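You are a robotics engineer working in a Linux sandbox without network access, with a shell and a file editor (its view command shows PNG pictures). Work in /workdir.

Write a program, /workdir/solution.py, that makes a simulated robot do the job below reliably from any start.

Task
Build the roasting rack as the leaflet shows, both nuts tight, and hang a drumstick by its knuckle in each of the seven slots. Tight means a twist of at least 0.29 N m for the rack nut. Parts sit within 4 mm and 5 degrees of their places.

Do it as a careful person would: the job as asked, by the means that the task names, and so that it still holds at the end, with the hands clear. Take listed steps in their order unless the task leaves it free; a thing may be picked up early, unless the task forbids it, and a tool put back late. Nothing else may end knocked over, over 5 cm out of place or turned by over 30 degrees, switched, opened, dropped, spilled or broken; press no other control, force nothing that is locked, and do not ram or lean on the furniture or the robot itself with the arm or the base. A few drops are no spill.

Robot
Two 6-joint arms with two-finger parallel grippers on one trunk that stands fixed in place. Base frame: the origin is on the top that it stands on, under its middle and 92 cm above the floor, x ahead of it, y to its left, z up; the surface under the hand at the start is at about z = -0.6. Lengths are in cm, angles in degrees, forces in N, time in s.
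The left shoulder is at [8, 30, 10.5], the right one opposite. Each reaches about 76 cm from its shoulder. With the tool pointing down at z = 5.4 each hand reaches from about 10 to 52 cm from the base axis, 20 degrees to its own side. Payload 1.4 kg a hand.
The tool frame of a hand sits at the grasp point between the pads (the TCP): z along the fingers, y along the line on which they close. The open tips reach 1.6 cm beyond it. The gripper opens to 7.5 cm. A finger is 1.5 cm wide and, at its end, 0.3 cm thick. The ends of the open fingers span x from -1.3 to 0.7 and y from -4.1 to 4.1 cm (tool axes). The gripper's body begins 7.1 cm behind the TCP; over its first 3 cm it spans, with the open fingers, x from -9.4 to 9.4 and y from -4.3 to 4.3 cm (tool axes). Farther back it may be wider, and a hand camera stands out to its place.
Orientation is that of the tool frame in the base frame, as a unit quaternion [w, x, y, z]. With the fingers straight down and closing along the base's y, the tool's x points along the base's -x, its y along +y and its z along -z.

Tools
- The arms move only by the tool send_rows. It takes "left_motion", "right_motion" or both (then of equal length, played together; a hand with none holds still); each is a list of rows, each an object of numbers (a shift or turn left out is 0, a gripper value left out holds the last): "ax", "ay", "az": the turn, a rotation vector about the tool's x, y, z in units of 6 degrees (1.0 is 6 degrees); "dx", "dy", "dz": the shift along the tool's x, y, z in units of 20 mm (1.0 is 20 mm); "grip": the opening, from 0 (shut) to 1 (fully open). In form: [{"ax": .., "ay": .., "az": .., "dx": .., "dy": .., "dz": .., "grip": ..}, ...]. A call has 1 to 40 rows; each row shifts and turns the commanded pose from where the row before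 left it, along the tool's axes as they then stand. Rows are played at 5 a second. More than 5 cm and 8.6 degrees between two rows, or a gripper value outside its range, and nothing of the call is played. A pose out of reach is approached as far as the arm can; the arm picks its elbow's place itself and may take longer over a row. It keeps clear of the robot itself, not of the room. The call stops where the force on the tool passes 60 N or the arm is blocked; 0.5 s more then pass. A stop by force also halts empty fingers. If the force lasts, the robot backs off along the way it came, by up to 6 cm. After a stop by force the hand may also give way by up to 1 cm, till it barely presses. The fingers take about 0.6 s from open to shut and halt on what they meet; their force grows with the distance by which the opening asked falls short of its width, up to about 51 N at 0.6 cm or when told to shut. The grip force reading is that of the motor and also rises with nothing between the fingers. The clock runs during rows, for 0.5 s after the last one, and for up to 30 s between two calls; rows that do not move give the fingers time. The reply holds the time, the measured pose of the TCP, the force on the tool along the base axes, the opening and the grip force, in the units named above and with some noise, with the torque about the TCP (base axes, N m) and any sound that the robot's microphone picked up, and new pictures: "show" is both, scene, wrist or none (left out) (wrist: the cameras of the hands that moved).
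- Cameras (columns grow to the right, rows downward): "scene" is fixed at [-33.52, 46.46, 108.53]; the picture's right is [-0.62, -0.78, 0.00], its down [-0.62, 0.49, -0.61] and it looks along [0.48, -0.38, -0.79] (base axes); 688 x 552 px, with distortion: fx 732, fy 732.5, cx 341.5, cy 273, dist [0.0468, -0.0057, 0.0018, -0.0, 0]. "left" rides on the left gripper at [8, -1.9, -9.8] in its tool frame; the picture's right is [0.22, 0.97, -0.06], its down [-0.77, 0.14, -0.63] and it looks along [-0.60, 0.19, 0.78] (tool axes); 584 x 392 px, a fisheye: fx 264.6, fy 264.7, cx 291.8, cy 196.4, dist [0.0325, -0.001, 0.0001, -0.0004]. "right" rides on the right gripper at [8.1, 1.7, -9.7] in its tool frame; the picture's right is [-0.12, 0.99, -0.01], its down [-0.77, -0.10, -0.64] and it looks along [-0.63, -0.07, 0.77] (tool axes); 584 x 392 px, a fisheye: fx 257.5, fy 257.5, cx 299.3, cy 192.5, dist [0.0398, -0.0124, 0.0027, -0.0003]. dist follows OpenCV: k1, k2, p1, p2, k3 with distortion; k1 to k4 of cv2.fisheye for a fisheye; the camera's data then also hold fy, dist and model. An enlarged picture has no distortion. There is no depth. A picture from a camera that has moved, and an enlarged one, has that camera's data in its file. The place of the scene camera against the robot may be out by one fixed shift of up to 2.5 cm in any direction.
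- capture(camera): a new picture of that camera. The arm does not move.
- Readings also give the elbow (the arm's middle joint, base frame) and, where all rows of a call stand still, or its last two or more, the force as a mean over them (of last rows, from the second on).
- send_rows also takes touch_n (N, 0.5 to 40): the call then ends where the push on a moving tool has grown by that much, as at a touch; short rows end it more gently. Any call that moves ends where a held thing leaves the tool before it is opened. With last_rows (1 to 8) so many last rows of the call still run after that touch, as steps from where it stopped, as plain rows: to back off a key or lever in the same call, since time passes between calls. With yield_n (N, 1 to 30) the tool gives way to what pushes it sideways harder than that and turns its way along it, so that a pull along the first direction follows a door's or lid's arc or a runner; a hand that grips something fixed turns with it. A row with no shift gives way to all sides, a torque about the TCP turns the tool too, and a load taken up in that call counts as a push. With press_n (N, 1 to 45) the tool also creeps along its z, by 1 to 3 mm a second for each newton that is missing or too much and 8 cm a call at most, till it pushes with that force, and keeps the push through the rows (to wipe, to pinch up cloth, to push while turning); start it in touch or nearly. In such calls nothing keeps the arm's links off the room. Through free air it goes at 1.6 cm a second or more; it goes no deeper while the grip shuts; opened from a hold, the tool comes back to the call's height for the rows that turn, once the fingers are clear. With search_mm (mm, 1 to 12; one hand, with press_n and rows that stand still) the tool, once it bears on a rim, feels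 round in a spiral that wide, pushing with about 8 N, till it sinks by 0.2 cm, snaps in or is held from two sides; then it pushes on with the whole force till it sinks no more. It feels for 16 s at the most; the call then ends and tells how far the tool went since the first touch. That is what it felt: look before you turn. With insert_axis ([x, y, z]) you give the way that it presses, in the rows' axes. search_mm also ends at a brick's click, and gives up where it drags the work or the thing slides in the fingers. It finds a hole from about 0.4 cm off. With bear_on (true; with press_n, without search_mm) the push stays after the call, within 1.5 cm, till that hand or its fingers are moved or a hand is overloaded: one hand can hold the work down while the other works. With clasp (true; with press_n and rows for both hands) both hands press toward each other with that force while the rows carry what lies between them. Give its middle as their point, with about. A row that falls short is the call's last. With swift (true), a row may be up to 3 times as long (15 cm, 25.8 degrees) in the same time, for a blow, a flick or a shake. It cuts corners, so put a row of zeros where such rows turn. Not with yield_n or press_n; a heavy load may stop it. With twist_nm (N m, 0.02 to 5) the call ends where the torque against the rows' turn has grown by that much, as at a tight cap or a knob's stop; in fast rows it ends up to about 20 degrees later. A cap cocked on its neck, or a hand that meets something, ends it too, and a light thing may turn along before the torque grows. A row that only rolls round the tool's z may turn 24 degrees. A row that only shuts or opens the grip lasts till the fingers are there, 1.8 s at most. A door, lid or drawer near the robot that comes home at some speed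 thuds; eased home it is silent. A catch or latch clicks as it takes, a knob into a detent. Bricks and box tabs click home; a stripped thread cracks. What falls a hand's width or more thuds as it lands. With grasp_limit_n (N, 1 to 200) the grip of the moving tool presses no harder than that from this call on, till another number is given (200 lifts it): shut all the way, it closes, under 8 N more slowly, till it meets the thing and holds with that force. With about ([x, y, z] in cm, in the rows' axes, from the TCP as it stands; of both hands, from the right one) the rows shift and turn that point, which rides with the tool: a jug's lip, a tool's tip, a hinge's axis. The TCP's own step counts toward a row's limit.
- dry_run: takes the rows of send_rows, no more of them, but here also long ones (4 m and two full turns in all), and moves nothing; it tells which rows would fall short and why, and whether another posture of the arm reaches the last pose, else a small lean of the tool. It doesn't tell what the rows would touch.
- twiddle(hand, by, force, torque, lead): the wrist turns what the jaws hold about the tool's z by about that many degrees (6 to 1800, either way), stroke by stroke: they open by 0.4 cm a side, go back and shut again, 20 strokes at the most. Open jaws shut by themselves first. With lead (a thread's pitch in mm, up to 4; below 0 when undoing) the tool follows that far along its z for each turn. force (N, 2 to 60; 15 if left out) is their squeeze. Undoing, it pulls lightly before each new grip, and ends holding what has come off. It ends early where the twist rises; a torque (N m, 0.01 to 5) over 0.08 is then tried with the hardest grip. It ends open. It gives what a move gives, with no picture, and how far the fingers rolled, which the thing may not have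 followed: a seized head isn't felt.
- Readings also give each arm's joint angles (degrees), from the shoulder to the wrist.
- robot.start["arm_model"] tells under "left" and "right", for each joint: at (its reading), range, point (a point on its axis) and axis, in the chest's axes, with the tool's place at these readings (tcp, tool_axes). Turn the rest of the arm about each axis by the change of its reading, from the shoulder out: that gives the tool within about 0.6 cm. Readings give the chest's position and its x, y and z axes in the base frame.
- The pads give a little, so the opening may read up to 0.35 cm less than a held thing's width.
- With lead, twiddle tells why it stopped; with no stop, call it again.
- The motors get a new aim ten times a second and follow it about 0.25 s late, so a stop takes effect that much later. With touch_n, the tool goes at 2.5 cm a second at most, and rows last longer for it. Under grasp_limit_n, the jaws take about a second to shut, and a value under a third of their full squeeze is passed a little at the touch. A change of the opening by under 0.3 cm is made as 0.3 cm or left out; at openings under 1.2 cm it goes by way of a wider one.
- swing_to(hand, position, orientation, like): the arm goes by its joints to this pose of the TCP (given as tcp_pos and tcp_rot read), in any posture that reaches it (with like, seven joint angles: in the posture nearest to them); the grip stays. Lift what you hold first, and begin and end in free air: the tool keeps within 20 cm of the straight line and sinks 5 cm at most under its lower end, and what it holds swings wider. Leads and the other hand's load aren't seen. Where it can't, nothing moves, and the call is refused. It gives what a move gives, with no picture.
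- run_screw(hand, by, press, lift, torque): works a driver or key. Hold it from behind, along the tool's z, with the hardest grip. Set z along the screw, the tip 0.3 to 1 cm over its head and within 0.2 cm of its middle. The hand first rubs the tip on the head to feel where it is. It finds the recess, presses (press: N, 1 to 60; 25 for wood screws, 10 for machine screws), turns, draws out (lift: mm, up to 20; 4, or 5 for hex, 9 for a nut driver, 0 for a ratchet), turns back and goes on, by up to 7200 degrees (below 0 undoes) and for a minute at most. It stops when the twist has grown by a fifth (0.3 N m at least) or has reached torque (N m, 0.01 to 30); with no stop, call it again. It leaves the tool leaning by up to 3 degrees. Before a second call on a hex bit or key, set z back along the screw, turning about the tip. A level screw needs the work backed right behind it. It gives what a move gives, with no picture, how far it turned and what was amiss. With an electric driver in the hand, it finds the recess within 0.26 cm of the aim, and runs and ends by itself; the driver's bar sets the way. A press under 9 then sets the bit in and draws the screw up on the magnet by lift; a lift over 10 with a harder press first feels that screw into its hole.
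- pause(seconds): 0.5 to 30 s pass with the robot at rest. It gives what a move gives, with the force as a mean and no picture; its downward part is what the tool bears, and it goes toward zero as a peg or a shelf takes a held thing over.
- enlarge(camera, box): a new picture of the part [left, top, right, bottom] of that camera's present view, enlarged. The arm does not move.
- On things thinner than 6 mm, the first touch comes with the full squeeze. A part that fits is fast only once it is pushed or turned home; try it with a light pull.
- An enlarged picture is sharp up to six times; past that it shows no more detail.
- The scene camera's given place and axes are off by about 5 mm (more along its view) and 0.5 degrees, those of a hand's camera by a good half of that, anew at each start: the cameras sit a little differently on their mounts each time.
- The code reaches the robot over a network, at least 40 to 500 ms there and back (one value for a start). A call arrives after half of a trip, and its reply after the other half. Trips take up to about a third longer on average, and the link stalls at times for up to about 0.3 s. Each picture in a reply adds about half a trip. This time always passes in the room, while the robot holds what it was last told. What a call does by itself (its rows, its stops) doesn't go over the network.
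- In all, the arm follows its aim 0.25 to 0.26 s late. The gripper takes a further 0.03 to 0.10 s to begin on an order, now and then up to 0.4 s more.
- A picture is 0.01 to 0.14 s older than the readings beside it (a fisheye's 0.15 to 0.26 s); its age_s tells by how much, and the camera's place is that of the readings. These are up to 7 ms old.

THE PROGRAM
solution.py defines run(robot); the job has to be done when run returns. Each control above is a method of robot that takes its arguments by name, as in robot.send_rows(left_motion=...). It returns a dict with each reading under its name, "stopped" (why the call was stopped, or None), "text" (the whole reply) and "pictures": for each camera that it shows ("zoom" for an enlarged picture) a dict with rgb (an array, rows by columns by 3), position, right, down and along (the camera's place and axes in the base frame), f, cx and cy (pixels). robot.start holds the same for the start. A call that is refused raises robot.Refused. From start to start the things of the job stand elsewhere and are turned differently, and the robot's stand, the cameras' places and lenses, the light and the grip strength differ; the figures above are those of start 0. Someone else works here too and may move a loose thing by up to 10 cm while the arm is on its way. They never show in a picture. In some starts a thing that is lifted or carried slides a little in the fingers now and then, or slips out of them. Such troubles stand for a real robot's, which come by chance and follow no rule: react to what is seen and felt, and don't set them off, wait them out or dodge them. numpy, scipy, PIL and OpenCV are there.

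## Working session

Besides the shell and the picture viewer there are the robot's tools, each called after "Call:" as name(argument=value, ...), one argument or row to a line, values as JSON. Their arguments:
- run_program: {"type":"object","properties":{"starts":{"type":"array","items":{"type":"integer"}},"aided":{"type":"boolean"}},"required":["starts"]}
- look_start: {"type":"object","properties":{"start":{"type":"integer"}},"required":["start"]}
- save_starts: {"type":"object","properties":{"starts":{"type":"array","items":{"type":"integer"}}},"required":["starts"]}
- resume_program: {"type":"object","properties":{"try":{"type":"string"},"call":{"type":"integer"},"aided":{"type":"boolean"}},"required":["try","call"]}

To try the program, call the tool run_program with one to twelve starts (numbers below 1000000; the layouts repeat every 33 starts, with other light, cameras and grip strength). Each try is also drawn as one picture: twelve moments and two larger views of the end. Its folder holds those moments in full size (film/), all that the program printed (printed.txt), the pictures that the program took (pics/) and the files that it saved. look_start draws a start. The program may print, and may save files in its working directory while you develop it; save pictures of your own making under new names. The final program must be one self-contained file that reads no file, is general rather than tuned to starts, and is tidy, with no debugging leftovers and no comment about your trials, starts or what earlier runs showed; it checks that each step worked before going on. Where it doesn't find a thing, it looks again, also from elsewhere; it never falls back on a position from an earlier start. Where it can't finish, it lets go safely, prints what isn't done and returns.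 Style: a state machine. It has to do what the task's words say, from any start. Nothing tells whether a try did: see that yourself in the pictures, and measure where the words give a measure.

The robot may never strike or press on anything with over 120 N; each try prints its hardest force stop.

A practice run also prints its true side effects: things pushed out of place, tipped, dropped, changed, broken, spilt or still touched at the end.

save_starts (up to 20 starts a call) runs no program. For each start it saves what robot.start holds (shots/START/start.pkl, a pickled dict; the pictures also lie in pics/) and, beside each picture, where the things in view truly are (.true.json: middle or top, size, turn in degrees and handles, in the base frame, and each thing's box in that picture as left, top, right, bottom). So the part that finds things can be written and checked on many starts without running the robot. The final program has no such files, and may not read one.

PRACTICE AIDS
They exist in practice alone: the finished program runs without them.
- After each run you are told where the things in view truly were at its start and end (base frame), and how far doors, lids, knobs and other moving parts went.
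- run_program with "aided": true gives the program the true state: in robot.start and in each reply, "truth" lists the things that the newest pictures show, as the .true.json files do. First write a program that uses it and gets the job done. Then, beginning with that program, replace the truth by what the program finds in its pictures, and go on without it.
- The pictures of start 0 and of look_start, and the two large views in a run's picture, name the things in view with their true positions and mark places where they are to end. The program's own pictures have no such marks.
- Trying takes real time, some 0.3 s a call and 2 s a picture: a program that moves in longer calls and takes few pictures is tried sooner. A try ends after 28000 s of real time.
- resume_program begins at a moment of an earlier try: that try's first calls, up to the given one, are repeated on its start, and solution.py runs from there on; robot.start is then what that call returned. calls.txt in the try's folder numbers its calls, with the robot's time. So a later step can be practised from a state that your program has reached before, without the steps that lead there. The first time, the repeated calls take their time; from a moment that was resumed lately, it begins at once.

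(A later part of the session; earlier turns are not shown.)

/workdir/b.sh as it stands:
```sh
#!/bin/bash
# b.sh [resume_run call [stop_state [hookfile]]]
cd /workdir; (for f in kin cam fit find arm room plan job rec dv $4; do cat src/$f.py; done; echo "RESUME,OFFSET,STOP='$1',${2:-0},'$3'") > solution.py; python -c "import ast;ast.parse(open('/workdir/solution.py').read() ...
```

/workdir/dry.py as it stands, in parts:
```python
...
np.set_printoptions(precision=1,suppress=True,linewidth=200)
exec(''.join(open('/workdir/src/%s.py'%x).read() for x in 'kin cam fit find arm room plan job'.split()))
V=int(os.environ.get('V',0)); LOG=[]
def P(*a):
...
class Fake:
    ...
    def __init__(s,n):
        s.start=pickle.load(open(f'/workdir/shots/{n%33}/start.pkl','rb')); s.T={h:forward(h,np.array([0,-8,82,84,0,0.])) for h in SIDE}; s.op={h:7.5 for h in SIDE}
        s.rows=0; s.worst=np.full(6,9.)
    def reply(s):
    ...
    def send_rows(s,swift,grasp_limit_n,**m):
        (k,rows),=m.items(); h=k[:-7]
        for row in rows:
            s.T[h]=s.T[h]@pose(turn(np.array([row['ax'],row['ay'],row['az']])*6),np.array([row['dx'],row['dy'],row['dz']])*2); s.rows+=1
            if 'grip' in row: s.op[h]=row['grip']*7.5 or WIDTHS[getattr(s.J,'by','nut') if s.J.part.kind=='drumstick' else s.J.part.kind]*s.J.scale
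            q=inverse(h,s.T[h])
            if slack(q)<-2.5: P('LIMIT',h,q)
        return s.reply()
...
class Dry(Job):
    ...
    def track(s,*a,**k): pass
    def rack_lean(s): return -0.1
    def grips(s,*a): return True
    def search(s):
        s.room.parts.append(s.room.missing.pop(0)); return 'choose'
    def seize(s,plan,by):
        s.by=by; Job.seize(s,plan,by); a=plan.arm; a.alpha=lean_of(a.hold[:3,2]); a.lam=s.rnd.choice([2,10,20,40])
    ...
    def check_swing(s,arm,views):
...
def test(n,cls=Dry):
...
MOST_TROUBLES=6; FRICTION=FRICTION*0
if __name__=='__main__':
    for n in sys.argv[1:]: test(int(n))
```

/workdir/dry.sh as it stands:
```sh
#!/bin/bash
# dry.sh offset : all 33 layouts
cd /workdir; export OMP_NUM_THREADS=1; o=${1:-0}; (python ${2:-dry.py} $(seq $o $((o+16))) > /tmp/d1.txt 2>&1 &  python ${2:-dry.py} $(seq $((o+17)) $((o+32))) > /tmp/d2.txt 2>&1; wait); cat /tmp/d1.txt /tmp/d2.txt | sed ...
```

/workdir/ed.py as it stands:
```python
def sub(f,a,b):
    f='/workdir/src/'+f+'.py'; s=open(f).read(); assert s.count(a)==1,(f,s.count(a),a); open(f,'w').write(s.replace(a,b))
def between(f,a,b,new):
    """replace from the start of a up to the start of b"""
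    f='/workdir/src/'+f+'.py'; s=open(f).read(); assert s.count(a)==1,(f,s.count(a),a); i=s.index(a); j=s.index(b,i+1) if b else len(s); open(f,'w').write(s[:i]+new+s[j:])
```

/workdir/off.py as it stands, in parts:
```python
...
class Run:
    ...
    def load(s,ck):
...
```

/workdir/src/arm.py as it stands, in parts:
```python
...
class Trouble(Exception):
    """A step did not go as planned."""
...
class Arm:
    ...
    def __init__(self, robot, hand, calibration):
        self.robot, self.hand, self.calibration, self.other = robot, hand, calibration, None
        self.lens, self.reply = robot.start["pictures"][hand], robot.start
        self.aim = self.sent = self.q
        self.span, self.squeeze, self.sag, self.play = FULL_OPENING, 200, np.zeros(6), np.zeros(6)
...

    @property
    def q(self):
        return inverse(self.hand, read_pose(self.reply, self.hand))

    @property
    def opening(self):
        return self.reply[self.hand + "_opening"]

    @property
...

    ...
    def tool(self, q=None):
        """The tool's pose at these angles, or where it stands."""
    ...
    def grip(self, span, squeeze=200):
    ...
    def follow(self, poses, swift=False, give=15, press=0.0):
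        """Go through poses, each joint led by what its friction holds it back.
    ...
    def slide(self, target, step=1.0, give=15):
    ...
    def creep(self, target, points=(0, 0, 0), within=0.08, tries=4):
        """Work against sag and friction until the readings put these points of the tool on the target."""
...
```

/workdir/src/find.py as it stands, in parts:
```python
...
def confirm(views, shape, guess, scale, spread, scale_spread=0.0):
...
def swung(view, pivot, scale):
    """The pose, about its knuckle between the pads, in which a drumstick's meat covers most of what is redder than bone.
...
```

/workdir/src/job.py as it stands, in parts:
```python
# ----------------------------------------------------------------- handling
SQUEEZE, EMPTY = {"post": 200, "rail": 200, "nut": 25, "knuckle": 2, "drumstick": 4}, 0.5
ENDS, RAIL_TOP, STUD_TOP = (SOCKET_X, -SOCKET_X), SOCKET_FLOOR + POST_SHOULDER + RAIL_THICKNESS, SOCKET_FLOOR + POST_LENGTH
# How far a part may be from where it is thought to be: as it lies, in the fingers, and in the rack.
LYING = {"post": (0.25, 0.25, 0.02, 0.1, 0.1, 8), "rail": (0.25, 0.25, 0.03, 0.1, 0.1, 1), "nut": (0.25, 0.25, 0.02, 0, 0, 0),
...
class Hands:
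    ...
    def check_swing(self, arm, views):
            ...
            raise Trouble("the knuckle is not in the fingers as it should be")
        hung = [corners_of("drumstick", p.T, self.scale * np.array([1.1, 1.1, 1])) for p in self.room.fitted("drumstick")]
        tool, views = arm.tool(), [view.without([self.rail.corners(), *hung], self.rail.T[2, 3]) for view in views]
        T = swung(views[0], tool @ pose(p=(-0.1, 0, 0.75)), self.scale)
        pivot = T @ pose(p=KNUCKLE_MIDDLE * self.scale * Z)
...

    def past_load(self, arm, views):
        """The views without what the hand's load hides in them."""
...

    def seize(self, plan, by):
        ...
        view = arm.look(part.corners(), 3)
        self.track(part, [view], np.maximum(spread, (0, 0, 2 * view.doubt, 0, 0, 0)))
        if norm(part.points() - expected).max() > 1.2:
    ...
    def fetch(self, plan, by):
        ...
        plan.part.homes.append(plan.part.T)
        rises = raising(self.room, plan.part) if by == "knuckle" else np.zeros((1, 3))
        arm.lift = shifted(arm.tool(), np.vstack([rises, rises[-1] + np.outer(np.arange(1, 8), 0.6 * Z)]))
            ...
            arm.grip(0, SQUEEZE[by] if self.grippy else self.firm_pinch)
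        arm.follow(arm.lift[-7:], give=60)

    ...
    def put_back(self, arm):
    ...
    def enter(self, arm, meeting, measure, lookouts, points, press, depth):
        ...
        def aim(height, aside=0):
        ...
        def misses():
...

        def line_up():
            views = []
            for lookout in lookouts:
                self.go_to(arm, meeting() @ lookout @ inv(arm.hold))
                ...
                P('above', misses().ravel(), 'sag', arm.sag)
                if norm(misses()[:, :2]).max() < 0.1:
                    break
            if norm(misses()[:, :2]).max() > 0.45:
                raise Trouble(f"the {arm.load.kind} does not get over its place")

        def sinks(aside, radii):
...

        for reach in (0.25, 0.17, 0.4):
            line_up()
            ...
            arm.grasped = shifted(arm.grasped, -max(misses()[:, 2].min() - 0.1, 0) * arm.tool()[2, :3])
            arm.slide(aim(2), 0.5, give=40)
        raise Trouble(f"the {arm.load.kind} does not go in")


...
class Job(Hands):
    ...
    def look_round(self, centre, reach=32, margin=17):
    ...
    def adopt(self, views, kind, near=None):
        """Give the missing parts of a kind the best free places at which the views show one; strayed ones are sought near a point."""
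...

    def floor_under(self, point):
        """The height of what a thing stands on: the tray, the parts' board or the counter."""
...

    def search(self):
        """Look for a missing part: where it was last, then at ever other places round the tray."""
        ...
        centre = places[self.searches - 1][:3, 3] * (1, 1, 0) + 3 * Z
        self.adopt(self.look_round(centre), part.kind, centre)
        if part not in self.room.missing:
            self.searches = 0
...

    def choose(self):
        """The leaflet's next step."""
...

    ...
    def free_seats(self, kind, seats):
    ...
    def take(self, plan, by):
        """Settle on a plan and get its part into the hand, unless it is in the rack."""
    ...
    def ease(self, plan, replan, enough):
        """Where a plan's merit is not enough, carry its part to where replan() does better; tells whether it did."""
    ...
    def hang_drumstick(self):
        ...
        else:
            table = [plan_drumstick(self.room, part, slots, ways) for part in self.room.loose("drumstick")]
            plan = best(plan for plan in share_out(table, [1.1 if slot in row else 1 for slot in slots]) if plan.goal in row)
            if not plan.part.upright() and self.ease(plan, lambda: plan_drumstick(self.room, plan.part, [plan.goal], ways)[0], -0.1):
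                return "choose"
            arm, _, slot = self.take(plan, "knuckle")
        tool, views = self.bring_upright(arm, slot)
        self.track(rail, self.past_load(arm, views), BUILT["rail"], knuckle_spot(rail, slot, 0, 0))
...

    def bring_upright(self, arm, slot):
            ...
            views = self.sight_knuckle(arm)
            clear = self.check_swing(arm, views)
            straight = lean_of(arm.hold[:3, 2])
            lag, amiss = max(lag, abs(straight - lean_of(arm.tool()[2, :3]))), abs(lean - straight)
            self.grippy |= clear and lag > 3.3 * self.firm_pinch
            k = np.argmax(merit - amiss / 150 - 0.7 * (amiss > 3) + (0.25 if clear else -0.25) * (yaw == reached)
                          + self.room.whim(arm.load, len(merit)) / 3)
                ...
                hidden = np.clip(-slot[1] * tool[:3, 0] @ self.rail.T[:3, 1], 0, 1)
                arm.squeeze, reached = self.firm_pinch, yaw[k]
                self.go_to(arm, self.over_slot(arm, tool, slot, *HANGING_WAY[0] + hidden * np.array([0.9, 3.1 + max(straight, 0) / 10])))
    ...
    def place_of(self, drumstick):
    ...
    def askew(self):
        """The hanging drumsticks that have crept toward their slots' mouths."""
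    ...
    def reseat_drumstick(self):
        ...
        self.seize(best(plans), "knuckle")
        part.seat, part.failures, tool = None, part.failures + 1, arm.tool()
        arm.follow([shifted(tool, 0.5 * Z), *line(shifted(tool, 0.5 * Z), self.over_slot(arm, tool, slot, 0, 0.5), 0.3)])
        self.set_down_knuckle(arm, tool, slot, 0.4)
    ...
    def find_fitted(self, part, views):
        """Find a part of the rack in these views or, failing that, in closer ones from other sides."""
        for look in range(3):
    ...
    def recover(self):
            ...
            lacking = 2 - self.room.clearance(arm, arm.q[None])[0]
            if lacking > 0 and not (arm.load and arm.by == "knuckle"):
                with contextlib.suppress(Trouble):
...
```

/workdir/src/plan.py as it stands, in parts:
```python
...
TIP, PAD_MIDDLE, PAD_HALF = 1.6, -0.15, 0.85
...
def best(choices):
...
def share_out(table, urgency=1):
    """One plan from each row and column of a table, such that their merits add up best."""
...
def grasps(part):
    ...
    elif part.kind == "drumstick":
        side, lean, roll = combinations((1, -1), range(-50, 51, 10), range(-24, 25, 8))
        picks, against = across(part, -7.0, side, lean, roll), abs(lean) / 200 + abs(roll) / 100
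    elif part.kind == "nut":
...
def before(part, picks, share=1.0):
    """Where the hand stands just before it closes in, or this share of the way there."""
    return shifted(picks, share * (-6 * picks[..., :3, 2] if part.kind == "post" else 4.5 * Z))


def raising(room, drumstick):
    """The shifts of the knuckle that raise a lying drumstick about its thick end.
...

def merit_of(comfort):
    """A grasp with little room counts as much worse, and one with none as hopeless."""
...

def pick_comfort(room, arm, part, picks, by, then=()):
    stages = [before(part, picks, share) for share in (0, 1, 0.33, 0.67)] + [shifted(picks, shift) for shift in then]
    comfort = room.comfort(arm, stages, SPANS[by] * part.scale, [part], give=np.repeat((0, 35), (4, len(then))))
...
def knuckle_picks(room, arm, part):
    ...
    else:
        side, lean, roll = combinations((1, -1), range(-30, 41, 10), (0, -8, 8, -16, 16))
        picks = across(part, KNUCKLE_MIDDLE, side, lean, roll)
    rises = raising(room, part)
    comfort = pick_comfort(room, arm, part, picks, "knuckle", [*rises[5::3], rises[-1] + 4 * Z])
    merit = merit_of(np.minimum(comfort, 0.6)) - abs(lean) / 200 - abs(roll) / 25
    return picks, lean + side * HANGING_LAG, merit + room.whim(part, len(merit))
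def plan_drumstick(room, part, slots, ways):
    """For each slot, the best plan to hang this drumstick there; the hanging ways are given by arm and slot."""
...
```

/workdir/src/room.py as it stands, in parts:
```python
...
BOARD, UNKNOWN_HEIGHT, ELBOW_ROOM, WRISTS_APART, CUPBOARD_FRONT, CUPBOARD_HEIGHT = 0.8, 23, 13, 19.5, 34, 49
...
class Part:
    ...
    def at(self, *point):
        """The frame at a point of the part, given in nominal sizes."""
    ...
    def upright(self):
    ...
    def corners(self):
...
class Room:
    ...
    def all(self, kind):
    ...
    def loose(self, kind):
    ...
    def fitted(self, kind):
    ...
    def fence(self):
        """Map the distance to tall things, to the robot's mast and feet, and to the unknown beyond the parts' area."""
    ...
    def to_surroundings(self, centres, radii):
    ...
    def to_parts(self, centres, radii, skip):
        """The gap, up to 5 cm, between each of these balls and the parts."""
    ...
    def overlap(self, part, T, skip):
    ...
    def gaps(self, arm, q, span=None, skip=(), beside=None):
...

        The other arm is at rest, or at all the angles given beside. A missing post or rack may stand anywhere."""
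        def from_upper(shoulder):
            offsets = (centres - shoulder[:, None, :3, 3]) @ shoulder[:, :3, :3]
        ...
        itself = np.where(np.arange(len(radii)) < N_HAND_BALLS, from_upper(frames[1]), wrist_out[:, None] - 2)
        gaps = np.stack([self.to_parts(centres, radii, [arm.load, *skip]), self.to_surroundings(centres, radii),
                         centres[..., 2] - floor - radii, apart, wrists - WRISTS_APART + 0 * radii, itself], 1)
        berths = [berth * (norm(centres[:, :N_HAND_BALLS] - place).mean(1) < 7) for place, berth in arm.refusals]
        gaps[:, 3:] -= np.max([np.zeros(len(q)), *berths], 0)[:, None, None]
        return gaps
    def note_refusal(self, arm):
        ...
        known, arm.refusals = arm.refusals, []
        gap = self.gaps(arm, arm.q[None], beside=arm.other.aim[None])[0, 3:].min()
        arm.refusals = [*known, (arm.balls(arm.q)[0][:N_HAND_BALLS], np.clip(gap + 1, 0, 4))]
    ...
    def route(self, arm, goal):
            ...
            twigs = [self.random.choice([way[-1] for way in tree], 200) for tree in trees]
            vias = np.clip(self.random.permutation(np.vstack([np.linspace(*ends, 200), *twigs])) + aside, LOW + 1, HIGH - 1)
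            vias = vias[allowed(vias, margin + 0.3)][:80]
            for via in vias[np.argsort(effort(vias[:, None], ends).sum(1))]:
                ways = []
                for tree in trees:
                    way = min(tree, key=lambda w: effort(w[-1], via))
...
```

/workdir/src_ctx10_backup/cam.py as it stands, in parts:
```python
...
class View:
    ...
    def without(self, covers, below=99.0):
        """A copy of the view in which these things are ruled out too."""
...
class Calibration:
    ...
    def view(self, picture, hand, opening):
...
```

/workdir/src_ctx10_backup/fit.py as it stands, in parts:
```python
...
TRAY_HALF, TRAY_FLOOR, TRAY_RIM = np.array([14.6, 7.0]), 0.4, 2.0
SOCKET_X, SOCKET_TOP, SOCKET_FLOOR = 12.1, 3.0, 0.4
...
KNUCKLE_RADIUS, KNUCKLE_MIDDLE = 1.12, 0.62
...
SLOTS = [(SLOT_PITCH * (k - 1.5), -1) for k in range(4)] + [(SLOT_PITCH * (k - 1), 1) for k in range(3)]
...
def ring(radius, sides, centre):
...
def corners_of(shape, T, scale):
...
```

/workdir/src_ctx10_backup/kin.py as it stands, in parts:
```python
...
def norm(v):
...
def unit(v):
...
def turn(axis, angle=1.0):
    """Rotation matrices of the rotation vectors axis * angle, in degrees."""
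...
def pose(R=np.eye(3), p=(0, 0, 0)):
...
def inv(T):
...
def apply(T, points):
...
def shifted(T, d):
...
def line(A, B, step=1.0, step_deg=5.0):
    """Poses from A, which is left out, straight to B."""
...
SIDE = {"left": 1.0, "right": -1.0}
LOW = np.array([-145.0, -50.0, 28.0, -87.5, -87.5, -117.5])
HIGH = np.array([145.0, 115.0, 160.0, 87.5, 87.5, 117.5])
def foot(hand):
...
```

```bash
cd /workdir && cat > /tmp/e.py <<'E'
import sys; sys.path.insert(0,'/workdir')
from ed import *
# level carrying
sub('room','''        gaps = np.stack([self.to_parts(centres, radii, [arm.load, *skip]), self.to_surroundings(centres, radii),
                         centres[..., 2] - floor - radii, apart, wrists - WRISTS_APART + 0 * radii, itself], 1)
''','''        level = 7 - 20 * abs(frames[6][:, 2, 1:2]) * (span is None and arm.dangling)
        gaps = np.stack(np.broadcast_arrays(self.to_parts(centres, radii, [arm.load, *skip]), self.to_surroundings(centres, radii),
                                            centres[..., 2] - floor - radii, level, apart, wrists - WRISTS_APART, itself), 1)
''')
sub('room','gaps[:, 3:] -= ','gaps[:, -3:] -= ')
sub('room','[0, 3:].min()','[0, -3:].min()')
sub('room','''        The other arm is at rest, or at all the angles given beside. A missing post or rack may stand anywhere."""''',
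'''        The other arm is at rest, or at all the angles given beside. A missing post or rack may stand anywhere.
        A sideways tilt, which would lever a dangling drumstick out of the fingers, counts as an obstacle."""''')
sub('room','''            vias = np.clip(self.random.permutation(np.vstack([np.linspace(*ends, 200), *twigs])) + aside, LOW + 1, HIGH - 1)
''','''            vias = np.clip(self.random.permutation(np.vstack([np.linspace(*ends, 200), *twigs])) + aside, LOW + 1, HIGH - 1)
            if arm.dangling:
                x, y = arm.tool(vias)[:, 2, :2].T
                vias[:, 5] = np.clip(vias[:, 5] - np.degrees(np.arctan(y / x)) * (abs(y) > 0.2), LOW[5] + 1, HIGH[5] - 1)
''')
sub('arm','''    @property
    def force(self):''','''    @property
    def dangling(self):
        return self.load is not None and self.by == "knuckle"

    @property
    def force(self):''')
sub('job','not (arm.load and arm.by == "knuckle")','not arm.dangling')
# lifting paths
between('plan','def raising(room, drumstick):','def merit_of','''def way_out(room, point, gap=9):
    """The level shift that takes a point from under the rail to so far from its middle line."""
    for rail in room.fitted("rail"):
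        x, y, _ = apply(inv(rail.T), point)
        return rail.T[:3, 1] * (1, 1, 0) * np.sign(y) * (gap - abs(y)) * (abs(x) < 15 and abs(y) < 9)
    return np.zeros(3)


def raising(room, part, by):
    """The hand's first shifts with a part that it holds by that place, before it lifts it straight up.

    A knuckle raises its drumstick about the thick end or, close to an arm's foot or to the rack, draws it along."""
    T, radius, shares = part.T, (8.4 + KNUCKLE_MIDDLE) * part.scale, np.linspace(0, 1, 12)
    if by != "knuckle":
        out = way_out(room, part.at(0, 0, -7)[:3, 3], 13) * (by == "drumstick")
        return np.outer(np.minimum(6 * shares, 2), Z) + np.outer(shares ** 2, out) if out.any() else np.zeros((1, 3))
    arc, top = np.linspace(math.asin(np.clip(T[2, 2], 0, 0.93)), math.asin(0.93), 12), T[:3, 3] + radius * (Z - T[:3, 2])
    roomy = min(norm(T[:2, 3] - foot(hand)[:2]) for hand in SIDE) > 15 and not way_out(room, top).any()
    rises = radius * (np.outer(np.cos(arc) - np.cos(arc[0]), unit(T[:3, 2] * (1, 1, 0)) * roomy) + np.outer(np.sin(arc) - np.sin(arc[0]), Z))
    return rises + np.outer(shares, way_out(room, T[:3, 3] + rises[-1]))


''')
sub('plan','''def pick_comfort(room, arm, part, picks, by, then=()):
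''','''def pick_comfort(room, arm, part, picks, by):
    """How well the arm can close in on a part with each of these tool poses, shut its fingers and lift it."""
    rises = raising(room, part, by)
    then = [*rises[5::3], rises[-1] + 4 * Z] * (len(rises) > 1)
''')
sub('plan','''    rises = raising(room, part)
    comfort = pick_comfort(room, arm, part, picks, "knuckle", [*rises[5::3], rises[-1] + 4 * Z])
''','''    comfort = pick_comfort(room, arm, part, picks, "knuckle")
''')
sub('plan','''range(-30, 41, 10), (0, -8, 8, -16, 16))''','''range(-60, 61, 10), range(-24, 25, 8))''')
sub('plan','''- abs(lean) / 200 - abs(roll) / 25''','''- abs(lean) / 200 - np.maximum(abs(lean - 5) - 35, 0) / 40 - abs(roll) / 25''')
sub('plan','''range(-50, 51, 10), range(-24, 25, 8))
        picks, against''','''range(-70, 71, 10), range(-40, 41, 8))
        picks, against''')
sub('plan','''    return shifted(picks, share * (-6 * picks[..., :3, 2] if part.kind == "post" else 4.5 * Z))''','''    return shifted(picks, share * (-6 * picks[..., :3, 2] if part.kind == "post" else 4.5 * Z))''')
between('job','''        rises = raising(self.room, plan.part)''','''        arm.follow(arm.lift[-7:], give=60)''','''        rises = raising(self.room, plan.part, by)
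        arm.lift = shifted(arm.tool(), np.vstack([rises, rises[-1] + np.outer(np.arange(1, 8), 0.6 * Z)]))
        if len(rises) > 1:
            arm.follow(arm.lift[1:-7], give=60)
        if by == "knuckle":
            arm.grip(0, LOOSE_PINCH if self.grippy else self.firm_pinch)
''')
sub('job','''"drumstick": 4}, 0.5
''','''"drumstick": 4}, 0.5
LOOSE_PINCH, CARRYING_PINCH = 2.8, 5.5
''')
sub('job','''arm.squeeze, reached = self.firm_pinch, yaw[k]''','''arm.squeeze, reached = max(self.firm_pinch, CARRYING_PINCH), yaw[k]''')
sub('job','''            clear = self.check_swing(arm, views)
''','''            clear = self.check_swing(arm, views)
            if clear and reached is None and apply(arm.hold, KNUCKLE_MIDDLE * self.scale * Z)[2] > TIP - 0.22:
                self.put_back(arm)
                raise Trouble("the knuckle has slid to the fingertips")
''')
sub('job','''        part.seat, part.failures, tool = None, part.failures + 1, arm.tool()
''','''        arm.grip(0, CARRYING_PINCH)
        part.seat, part.failures, tool = None, part.failures + 1, arm.tool()
''')
# fallen first
between('job','''            table = [plan_drumstick(''','''            arm, _, slot = self.take(plan, "knuckle")''','''            table = [plan_drumstick(self.room, part, slots, ways) for part in self.room.loose("drumstick")]
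            under_rack = [plan for plans in table for plan in plans if self.in_tray(plan.part.at(0, 0, -5)[:3, 3])]
            plan = best(plan for plan in under_rack or share_out(table, [1.1 if slot in row else 1 for slot in slots]) if plan.goal in row)
            if not plan.part.upright() and self.ease(plan, lambda: plan_drumstick(self.room, plan.part, [plan.goal], ways)[0], -0.1):
                return "choose"
''')
between('job','''    def floor_under(self, point):''','''    def search(self):''','''    def in_tray(self, point):
        return (abs(apply(inv(self.tray.T), point)[:2]) < TRAY_HALF * self.scale).all()

    def floor_under(self, point):
        """The height of what a thing stands on: the tray, the parts' board or the counter."""
        return self.scale * (TRAY_FLOOR if self.in_tray(point) else BOARD * (point[2] > 0.25))

''')
sub('job','''        self.adopt(self.look_round(centre), part.kind, centre)
''','''        views = self.look_round(centre)
        if part.kind != "drumstick" or not self.find_hanging(part, views):
            self.adopt(self.past_rack(views), part.kind, centre)
''')
sub('job','''    def choose(self):''','''    def find_hanging(self, part, views):
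        """Tell whether a missing drumstick has come to hang in a free slot."""
        for part.seat in self.free_seats("drumstick", SLOTS) if self.straight else []:
            fit = confirm(views, "knuckle", self.place_of(part), self.scale, (0.3, 0.3, 0.1, 1, 1, 0))
            P('hanging?', part.seat, fit.support)
            if fit.support > 0.68:
                part.T = fit.T
                self.room.missing.remove(part)
                self.room.parts.append(part)
                return True
        part.seat = None
        return False

    def choose(self):''')
sub('job','''    def past_load(self, arm, views):''','''    def past_rack(self, views):
        """The views without what the fitted rail and the hanging drumsticks hide below it."""
        covers = [corners_of(p.kind, p.T, self.scale * np.array([1.1, 1.1, 1])) for p in self.room.fitted("drumstick")]
        return [view.without(covers + [p.corners() for p in self.room.fitted("rail")], self.rail.T[2, 3]) for view in views]

    def past_load(self, arm, views):''')
between('job','''        hung = [corners_of("drumstick", p.T''','''        T = swung(''','''        tool, views = arm.tool(), self.past_rack(views)
''')
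sub('job','''        self.track(part, [view], np.maximum(spread, (0, 0, 2 * view.doubt, 0, 0, 0)))''','''        self.track(part, self.past_rack([view]) if part.seat is None else [view], np.maximum(spread, (0, 0, 2 * view.doubt, 0, 0, 0)))''')
# closer look before a reseat
sub('job','''                return True
        return False

    def recover(self):''','''                if look or part not in self.askew():
                    return True
        return False

    def recover(self):''')
sub('job','''"""Find a part of the rack in these views or, failing that, in closer ones from other sides."""''','''"""Find a part of the rack in these views or, where it seems gone or askew, in closer ones from other sides."""''')
# early touch
sub('job','''                if norm(misses()[:, :2]).max() < 0.1:
                    break
            if norm(misses()[:, :2]).max() > 0.45:
                raise Trouble(f"the {arm.load.kind} does not get over its place")
''','''                if misses()[:, 2].min() > 0.62:
                    return False
                if norm(misses()[:, :2]).max() < 0.1:
                    break
            if norm(misses()[:, :2]).max() > 0.45:
                raise Trouble(f"the {arm.load.kind} does not get over its place")
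            return True
''')
sub('job','''        def line_up():
''','''        def line_up():
            """Hover over the rim; tells whether the load stays clear of it, which it may not if it has slid in the fingers."""
''')
between('job','''        for reach in (0.25, 0.17, 0.4):''','''            arm.slide(aim(2), 0.5, give=40)''','''        def pecks(spot):
            arm.slide(aim(0.6, spot), 0.3)
            arm.creep(aim(0.4, spot), apply(arm.hold, points), 0.07, 3)
            P('peck', spot, misses().ravel())
            return sinks(spot, (0, 0.3))

        for reach in (0.25, 0.4, 0.17, 0.3):
            spots = ring(reach, 6, 0)[[0, 3, 1, 4, 2, 5]] @ turn(Z, self.room.random.uniform(0, 360))
            if not line_up():
                arm.grasped, arm.sag = arm.hold, np.zeros(6)
            elif sinks(0, (0, 0.25, 0.4, 0.6)) or any(map(pecks, spots)):
                return
            arm.grasped = shifted(arm.grasped, -max(misses()[:, 2].min() - 0.1, 0) * arm.tool()[2, :3])
''')
sub('job','''            arm.slide(aim(2), 0.5, give=40)
''','''            arm.slide(aim(2), 0.5, give=40)
            arm.hold = arm.grasped
''')
E
python /tmp/e.py; ./b.sh; sed -i 's/s.worst=np.full(6,9.)/s.worst=np.full(7,9.)/' dry.py
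cat > drop.py <<'E'
# drop.py starts... : dry run with the rack built, k drumsticks hung, and the next one fallen in or by the tray
import sys
exec(open('/workdir/dry.py').read().replace("if __name__=='__main__'","if 0"))
class D(Dry):
    def setup(s):
        rnd=s.rnd; s.straight=True; k=s.scale
        for p in s.room.parts:
            if p.kind!='drumstick': p.homes.append(p.T)
        for x,p,n in zip(ENDS,s.room.all('post'),s.room.all('nut')):
            p.seat=n.seat=x; p.T=s.tray.at(x,0,SOCKET_FLOOR); n.T=s.tray.at(x,0,RAIL_TOP); n.twists=[1]
        s.rail.seat=0; s.rail.T=s.tray.at(0,0,RAIL_TOP)
        order=[SLOTS[i] for i in [*rnd.permutation(4),*4+rnd.permutation(3)]]; D_=[s.room.all('drumstick')[i] for i in rnd.permutation(7)]; h=rnd.integers(7)
        for p,slot in zip(D_[:h],order): p.homes.append(p.T); p.seat=slot; p.T=s.place_of(p)
        p=s.fallen=D_[h]; p.homes.append(p.T); x,side=order[h]
        for _ in range(9999):
            yaw=rnd.uniform(0,360); m=np.array([x+rnd.normal(0,2),side*rnd.normal(4,2),0]); d=turn(Z,yaw)@X
            if (abs(m[:2])>TRAY_HALF-2.3).any(): continue
            for tilt in range(95,60,-2):
                p.T=s.tray.T@pose(turn(Z,yaw)@turn(Y,tilt),(m+2.36*Z)*k)@pose(p=7.5*k*Z)
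                if s.room.overlap(p,p.T,[o for o in s.room.parts if o is not s.tray])<0.1: break
            if s.room.overlap(p,p.T,[])<0.35: break
        s.note='%d hung, meat %s knuckle %s'%(h,m[:2]*(1,side),apply(inv(s.tray.T),p.T[:3,3])*(1,side,1)/k); s.room.fence()
    def choose(s): return 'finish' if s.fallen.seat else Dry.choose(s)
MOST_TROUBLES=3
for n in sys.argv[1:]:
    import io
    with contextlib.redirect_stdout(sys.stdout if V else io.StringIO()): J=test(int(n),D)
    tr=collections.Counter(str(a[2])[:18] for a in LOG if a[0]=='TROUBLE')
    print(n,'ok' if J.fallen.seat else 'FAIL',J.note,*['%s%s%.1f.'%(a[1][0],a[3][0].upper(),a[4]) for a in LOG if a[0]=='fetch'],*tr,flush=True)
E
timeout 575 ./dry.sh 0 drop.py | cut -c1-150
```

```text
0 ok 0 hung, meat [9.4 1.6] knuckle [12.7 7.3 6. ] kR0.9.
1 ok 0 hung, meat [4.7 1.9] knuckle [ 7.4 -5.1 2.2] kR-0.5.
2 FAIL 0 hung, meat [5.3 4.2] knuckle [10.7 8.2 5.8] no hand can move t
3 FAIL 3 hung, meat [8.3 2.4] knuckle [13.4 7.9 2.8] no hand can move t
4 ok 3 hung, meat [-3.6 4. ] knuckle [-0.8 10. 6. ] kL1.1.
5 FAIL 5 hung, meat [1.9 1.6] knuckle [ 8.7 -1.4 1.7] no hand can move t
6 FAIL 0 hung, meat [2.9 1. ] knuckle [ 7.2 -5.1 1.7] no hand can move t
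7 ok 4 hung, meat [0.4 3.1] knuckle [-5.5 -1.5 1.7] dR-0.6. kR1.1. kR1.1.
8 FAIL 3 hung, meat [-3.1 4.1] knuckle [-10.4 2.2 1.7] no hand can move t
9 FAIL 1 hung, meat [4.2 3.5] knuckle [ 3.4 -4. 1.7] no hand can move t
10 ok 5 hung, meat [-2.6 3.2] knuckle [-3.1 -4.3 1.7] dR-0.2. kL1.2. kR1.0.
11 FAIL 2 hung, meat [-2.2 3.5] knuckle [ 4.1 -0.5 1.7] no hand can move t
12 FAIL 3 hung, meat [-4.2 4.4] knuckle [2.6 6.6 4.6] no hand can move t
13 FAIL 4 hung, meat [1.3 3.7] knuckle [8.7 3.8 1.7] no hand can move t
14 FAIL 4 hung, meat [-8.1 4.4] knuckle [-0.7 4.2 1.7] no hand can move t
15 ok 3 hung, meat [-0.8 1.2] knuckle [-2. 8.6 2.5] kR0.9.
16 FAIL 0 hung, meat [4.4 2.7] knuckle [ 5.1 10.2 2.8] no hand can move t
17 ok 0 hung, meat [6.9 3.8] knuckle [ 2.6 -2.3 1.7] kL-0.5.
18 FAIL 0 hung, meat [2.6 4. ] knuckle [10. 2.9 1.7] no hand can move t
19 FAIL 0 hung, meat [ 3.4 -0.7] knuckle [6.9 5.9 3. ] no hand can move t
20 FAIL 3 hung, meat [-0.8 4.2] knuckle [-8.2 4.1 1.7] no hand can move t
21 FAIL 0 hung, meat [-0.6 0.6] knuckle [ 6.1 -2.9 1.7] no hand can move t
22 ok 1 hung, meat [9.5 3. ] knuckle [10.6 -3.4 6. ] kR0.6.
23 FAIL 1 hung, meat [0.4 0.6] knuckle [-5.8 4.7 1.7] no hand can move t
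24 ok 0 hung, meat [-1.4 -1.3] knuckle [-1.5 -8.8 2.8] kR-0.0.
25 ok 0 hung, meat [-2. 0.9] knuckle [ 1.2 -5.9 3. ] kR0.8.
26 FAIL 4 hung, meat [3.6 4. ] knuckle [-3.9 3.3 1.7] no hand can move t
27 FAIL 0 hung, meat [9.5 2.9] knuckle [16. 6.5 2.8] no hand can move t
28 ok 4 hung, meat [1.7 2.5] knuckle [-1.1 -4.4 1.7] dR-0.6. kR1.1. kR0.9.
29 ok 1 hung, meat [-7.5 2.8] knuckle [-14.7 1. 3.5] kL-0.4. kR-0.3. the knuckle has sl
30 ok 6 hung, meat [-0.7 4.3] knuckle [-7.1 7.1 5. ] kL0.4.
31 ok 1 hung, meat [-10.2 3.9] knuckle [-15. 8.9 5.3] kR1.2.
32 ok 5 hung, meat [-6.9 1.2] knuckle [-14.2 1.3 4. ] kR0.3.
```

```bash
cd /workdir && wc -l src/*.py && cat dry.sh && cat b.sh
```

```text
   234 src/arm.py
   319 src/cam.py
    21 src/cam0.py
    45 src/dv.py
    36 src/e1.py
    27 src/e10.py
    54 src/e11.py
    18 src/e12.py
    54 src/e13.py
    23 src/e14.py
    43 src/e2.py
    34 src/e3.py
    41 src/e4.py
    29 src/e5.py
    26 src/e6.py
    31 src/e7.py
    11 src/e8.py
    37 src/e9.py
   159 src/find.py
   194 src/fit.py
    24 src/h1.py
    32 src/h2.py
    29 src/h3.py
    15 src/h4.py
   876 src/job.py
   129 src/kin.py
   255 src/plan.py
    19 src/rec.py
   231 src/room.py
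  3046 total
#!/bin/bash
# dry.sh offset : all 33 layouts
cd /workdir; export OMP_NUM_THREADS=1; o=${1:-0}; (python ${2:-dry.py} $(seq $o $((o+16))) > /tmp/d1.txt 2>&1 &  python ${2:-dry.py} $(seq $((o+17)) $((o+32))) > /tmp/d2.txt 2>&1; wait); cat /tmp/d1.txt /tmp/d2.txt | sed -E -e 's/  */ /g' -e 's/[pnk][LR](0\.[7-9]|[12]\.[0-9]) //g' -e 's/lim 0 //'
#!/bin/bash
# b.sh [resume_run call [stop_state [hookfile]]]
cd /workdir; (for f in kin cam fit find arm room plan job rec dv $4; do cat src/$f.py; done; echo "RESUME,OFFSET,STOP='$1',${2:-0},'$3'") > solution.py; python -c "import ast;ast.parse(open('/workdir/solution.py').read())"; python -m pyflakes solution.py 2>/dev/null | head
```

```bash
cd /workdir && timeout 570 ./dry.sh 2>&1 | tail -50
```

```text
0 rL0.9 rR0.9 kR0.1 st ['190b', '160b'] up 16 [0.6 0.3 2.5 2.4 2.8 1.4 0.9] 23s 
1 rR0.9 rR0.8 rR0.9 st ['120b', '150b'] up 18 [ 0.9 -0.2 2.7 1.4 2.8 1.5 2.3] 37s 
2 pL0.5 rR0.9 rR0.9 kR0.5 st ['90b', '110b'] up 20 [ 0.9 -0.7 2.5 2.5 1.6 2. 1.2] 35s 
3 rR1.0 rL0.9 rL0.9 kL0.1 st ['130b', '150b'] up 16 [ 1.2 -0.1 2. 2.7 5.4 1.8 1.1] 27s 
4 rL1.0 rR1.0 rL1.0 st ['190b', '180b'] up 15 [1. 0.4 2.7 2.2 1.7 1.5 4.1] 31s 
5 rR1.0 rR1.0 st ['190b', '190b'] up 16 [ 1.1 -0.1 2.6 3.5 2. 1.1 1.3] 23s 
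6 rR1.0 rR1.0 st ['150b', '160b'] up 15 [ 1. -0.8 2.8 4.4 1.6 1.9 2. ] 27s 
7 rR0.9 rR0.9 kL0.4 st ['120b', '140b'] up 16 [ 1. -0.2 2.2 3.1 1.9 3.4 2.1] 27s 
8 rL0.9 rL0.9 st ['150b', '150b'] up 16 [ 1. -0.4 2.8 4.8 5.8 2.6 1.3] 26s 
9 pL0.5 rR1.0 rR0.9 rR0.9 kR0.6 st ['110b', '110b'] up 17 [ 1.2 -0.4 2.7 3.1 1.4 3. 1.3] 32s 
10 rL1.0 rR1.0 rR1.0 st ['180b', '180b'] up 16 [ 0.9 -0.2 2.7 2.8 3.1 3.2 5.1] 36s 
11 rR0.9 rR0.9 kR0.5 st ['100b', '150b'] up 16 [ 0.9 -0.6 2.8 2.6 0.9 3.1 2.2] 36s 
12 rL0.9 rL0.9 kR0.3 st ['170b', '190b'] up 14 [ 0.8 -0.2 2.6 2.3 3.2 1.5 0.9] 24s 
13 rR1.0 rR1.0 rL0.9 st ['180b', '170b'] up 14 [1.1 0.4 2.7 3.4 3.8 1.9 2.2] 32s 
14 rR1.0 rR0.7 rR1.0 st ['180b', '130b'] up 16 [ 0.9 -1.2 2.7 2.8 1.9 2.4 2.7] 28s 
15 pL0.1 rR0.9 rR0.9 st ['130b', '140b'] up 20 [1. 0. 2.4 2.4 2.3 2.8 2.1] 31s 
16 pL0.1 rL0.8 rR0.7 rR0.9 kR0.0 st ['90b', '140b'] up 17 [1.1 0.2 2.3 1.2 0.8 4.2 1. ] 33s 
17 pL0.6 rR1.0 rR1.0 kR0.3 st ['150b', '120b'] up 17 [ 1. -0.4 2.8 1.2 2.6 2.2 2. ] 32s 
18 rR0.9 rR0.8 st ['150b', '150b'] up 16 [ 0.9 -0.1 2.5 2.9 4.1 1.3 1.2] 21s 
19 rR1.0 rR1.0 st ['180b', '150b'] up 17 [ 0.9 -0.3 2.8 3.6 3.1 2.5 3.4] 22s 
20 rR1.0 rR1.0 st ['210b', '160b'] up 16 [0.9 0.6 2.5 2.1 1.9 2.4 2.5] 28s 
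21 rR1.0 rR1.0 st ['180b', '200b'] up 16 [ 0.7 -0. 2.8 2.5 2.9 1.9 2.2] 25s 
22 rR0.9 rR0.9 st ['120b', '150b'] up 15 [ 0.6 -0.5 2.7 0.8 3.6 1.9 2.1] 37s 
23 rL1.0 rR0.8 rR0.9 kL0.4 dL0.8 st ['130b', '110b'] up 16 [ 1. -0.5 2.3 2.1 5.3 3.1 1. ] 36s 
24 rR1.0 rR1.0 kR0.3 kR0.2 st ['180b', '170'] up 21 [ 1. -0.4 2.3 2.1 3.1 5.4 2.4] 26s 
25 rL1.0 rR0.7 rL0.8 dR-0.0 st ['160b', '140b'] up 15 [ 1. -0.7 2.5 3.2 3.7 1.5 0.2] 36s 
26 rR0.9 rR0.7 rR1.0 st ['190b', '200'] up 14 [0.9 0.5 2.8 2.3 3.9 7.3 2.5] 28s 
27 rL0.9 rL0.9 st ['160b', '150b'] up 18 [ 0.9 -0.3 2.7 3. 6.2 2.2 0.9] 25s 
28 rR1.0 rR1.0 st ['180b', '160b'] up 15 [ 0.9 -0.1 2.7 2.1 3. 1.2 5.1] 23s 
29 rR1.0 rR1.0 kR0.4 st ['180b', '180b'] up 16 [ 0.8 -0. 2.4 2.5 2.1 2. 4.6] 30s 
30 rL1.0 rL0.9 st ['150b', '160b'] up 15 [ 1. -0.3 2.5 3.6 4.4 1.4 1.9] 28s 
31 rR0.8 rR0.6 rR1.0 st ['170b', '150'] up 17 [ 0.9 -0.6 2.6 3.5 1.3 4.7 4.5] 37s 
32 rR0.7 rR0.8 rR0.8 kR0.3 kR0.0 st ['140b', '140'] up 21 [ 1. -0.3 2.7 1.2 2.3 7.1 0.6] 38s 
```

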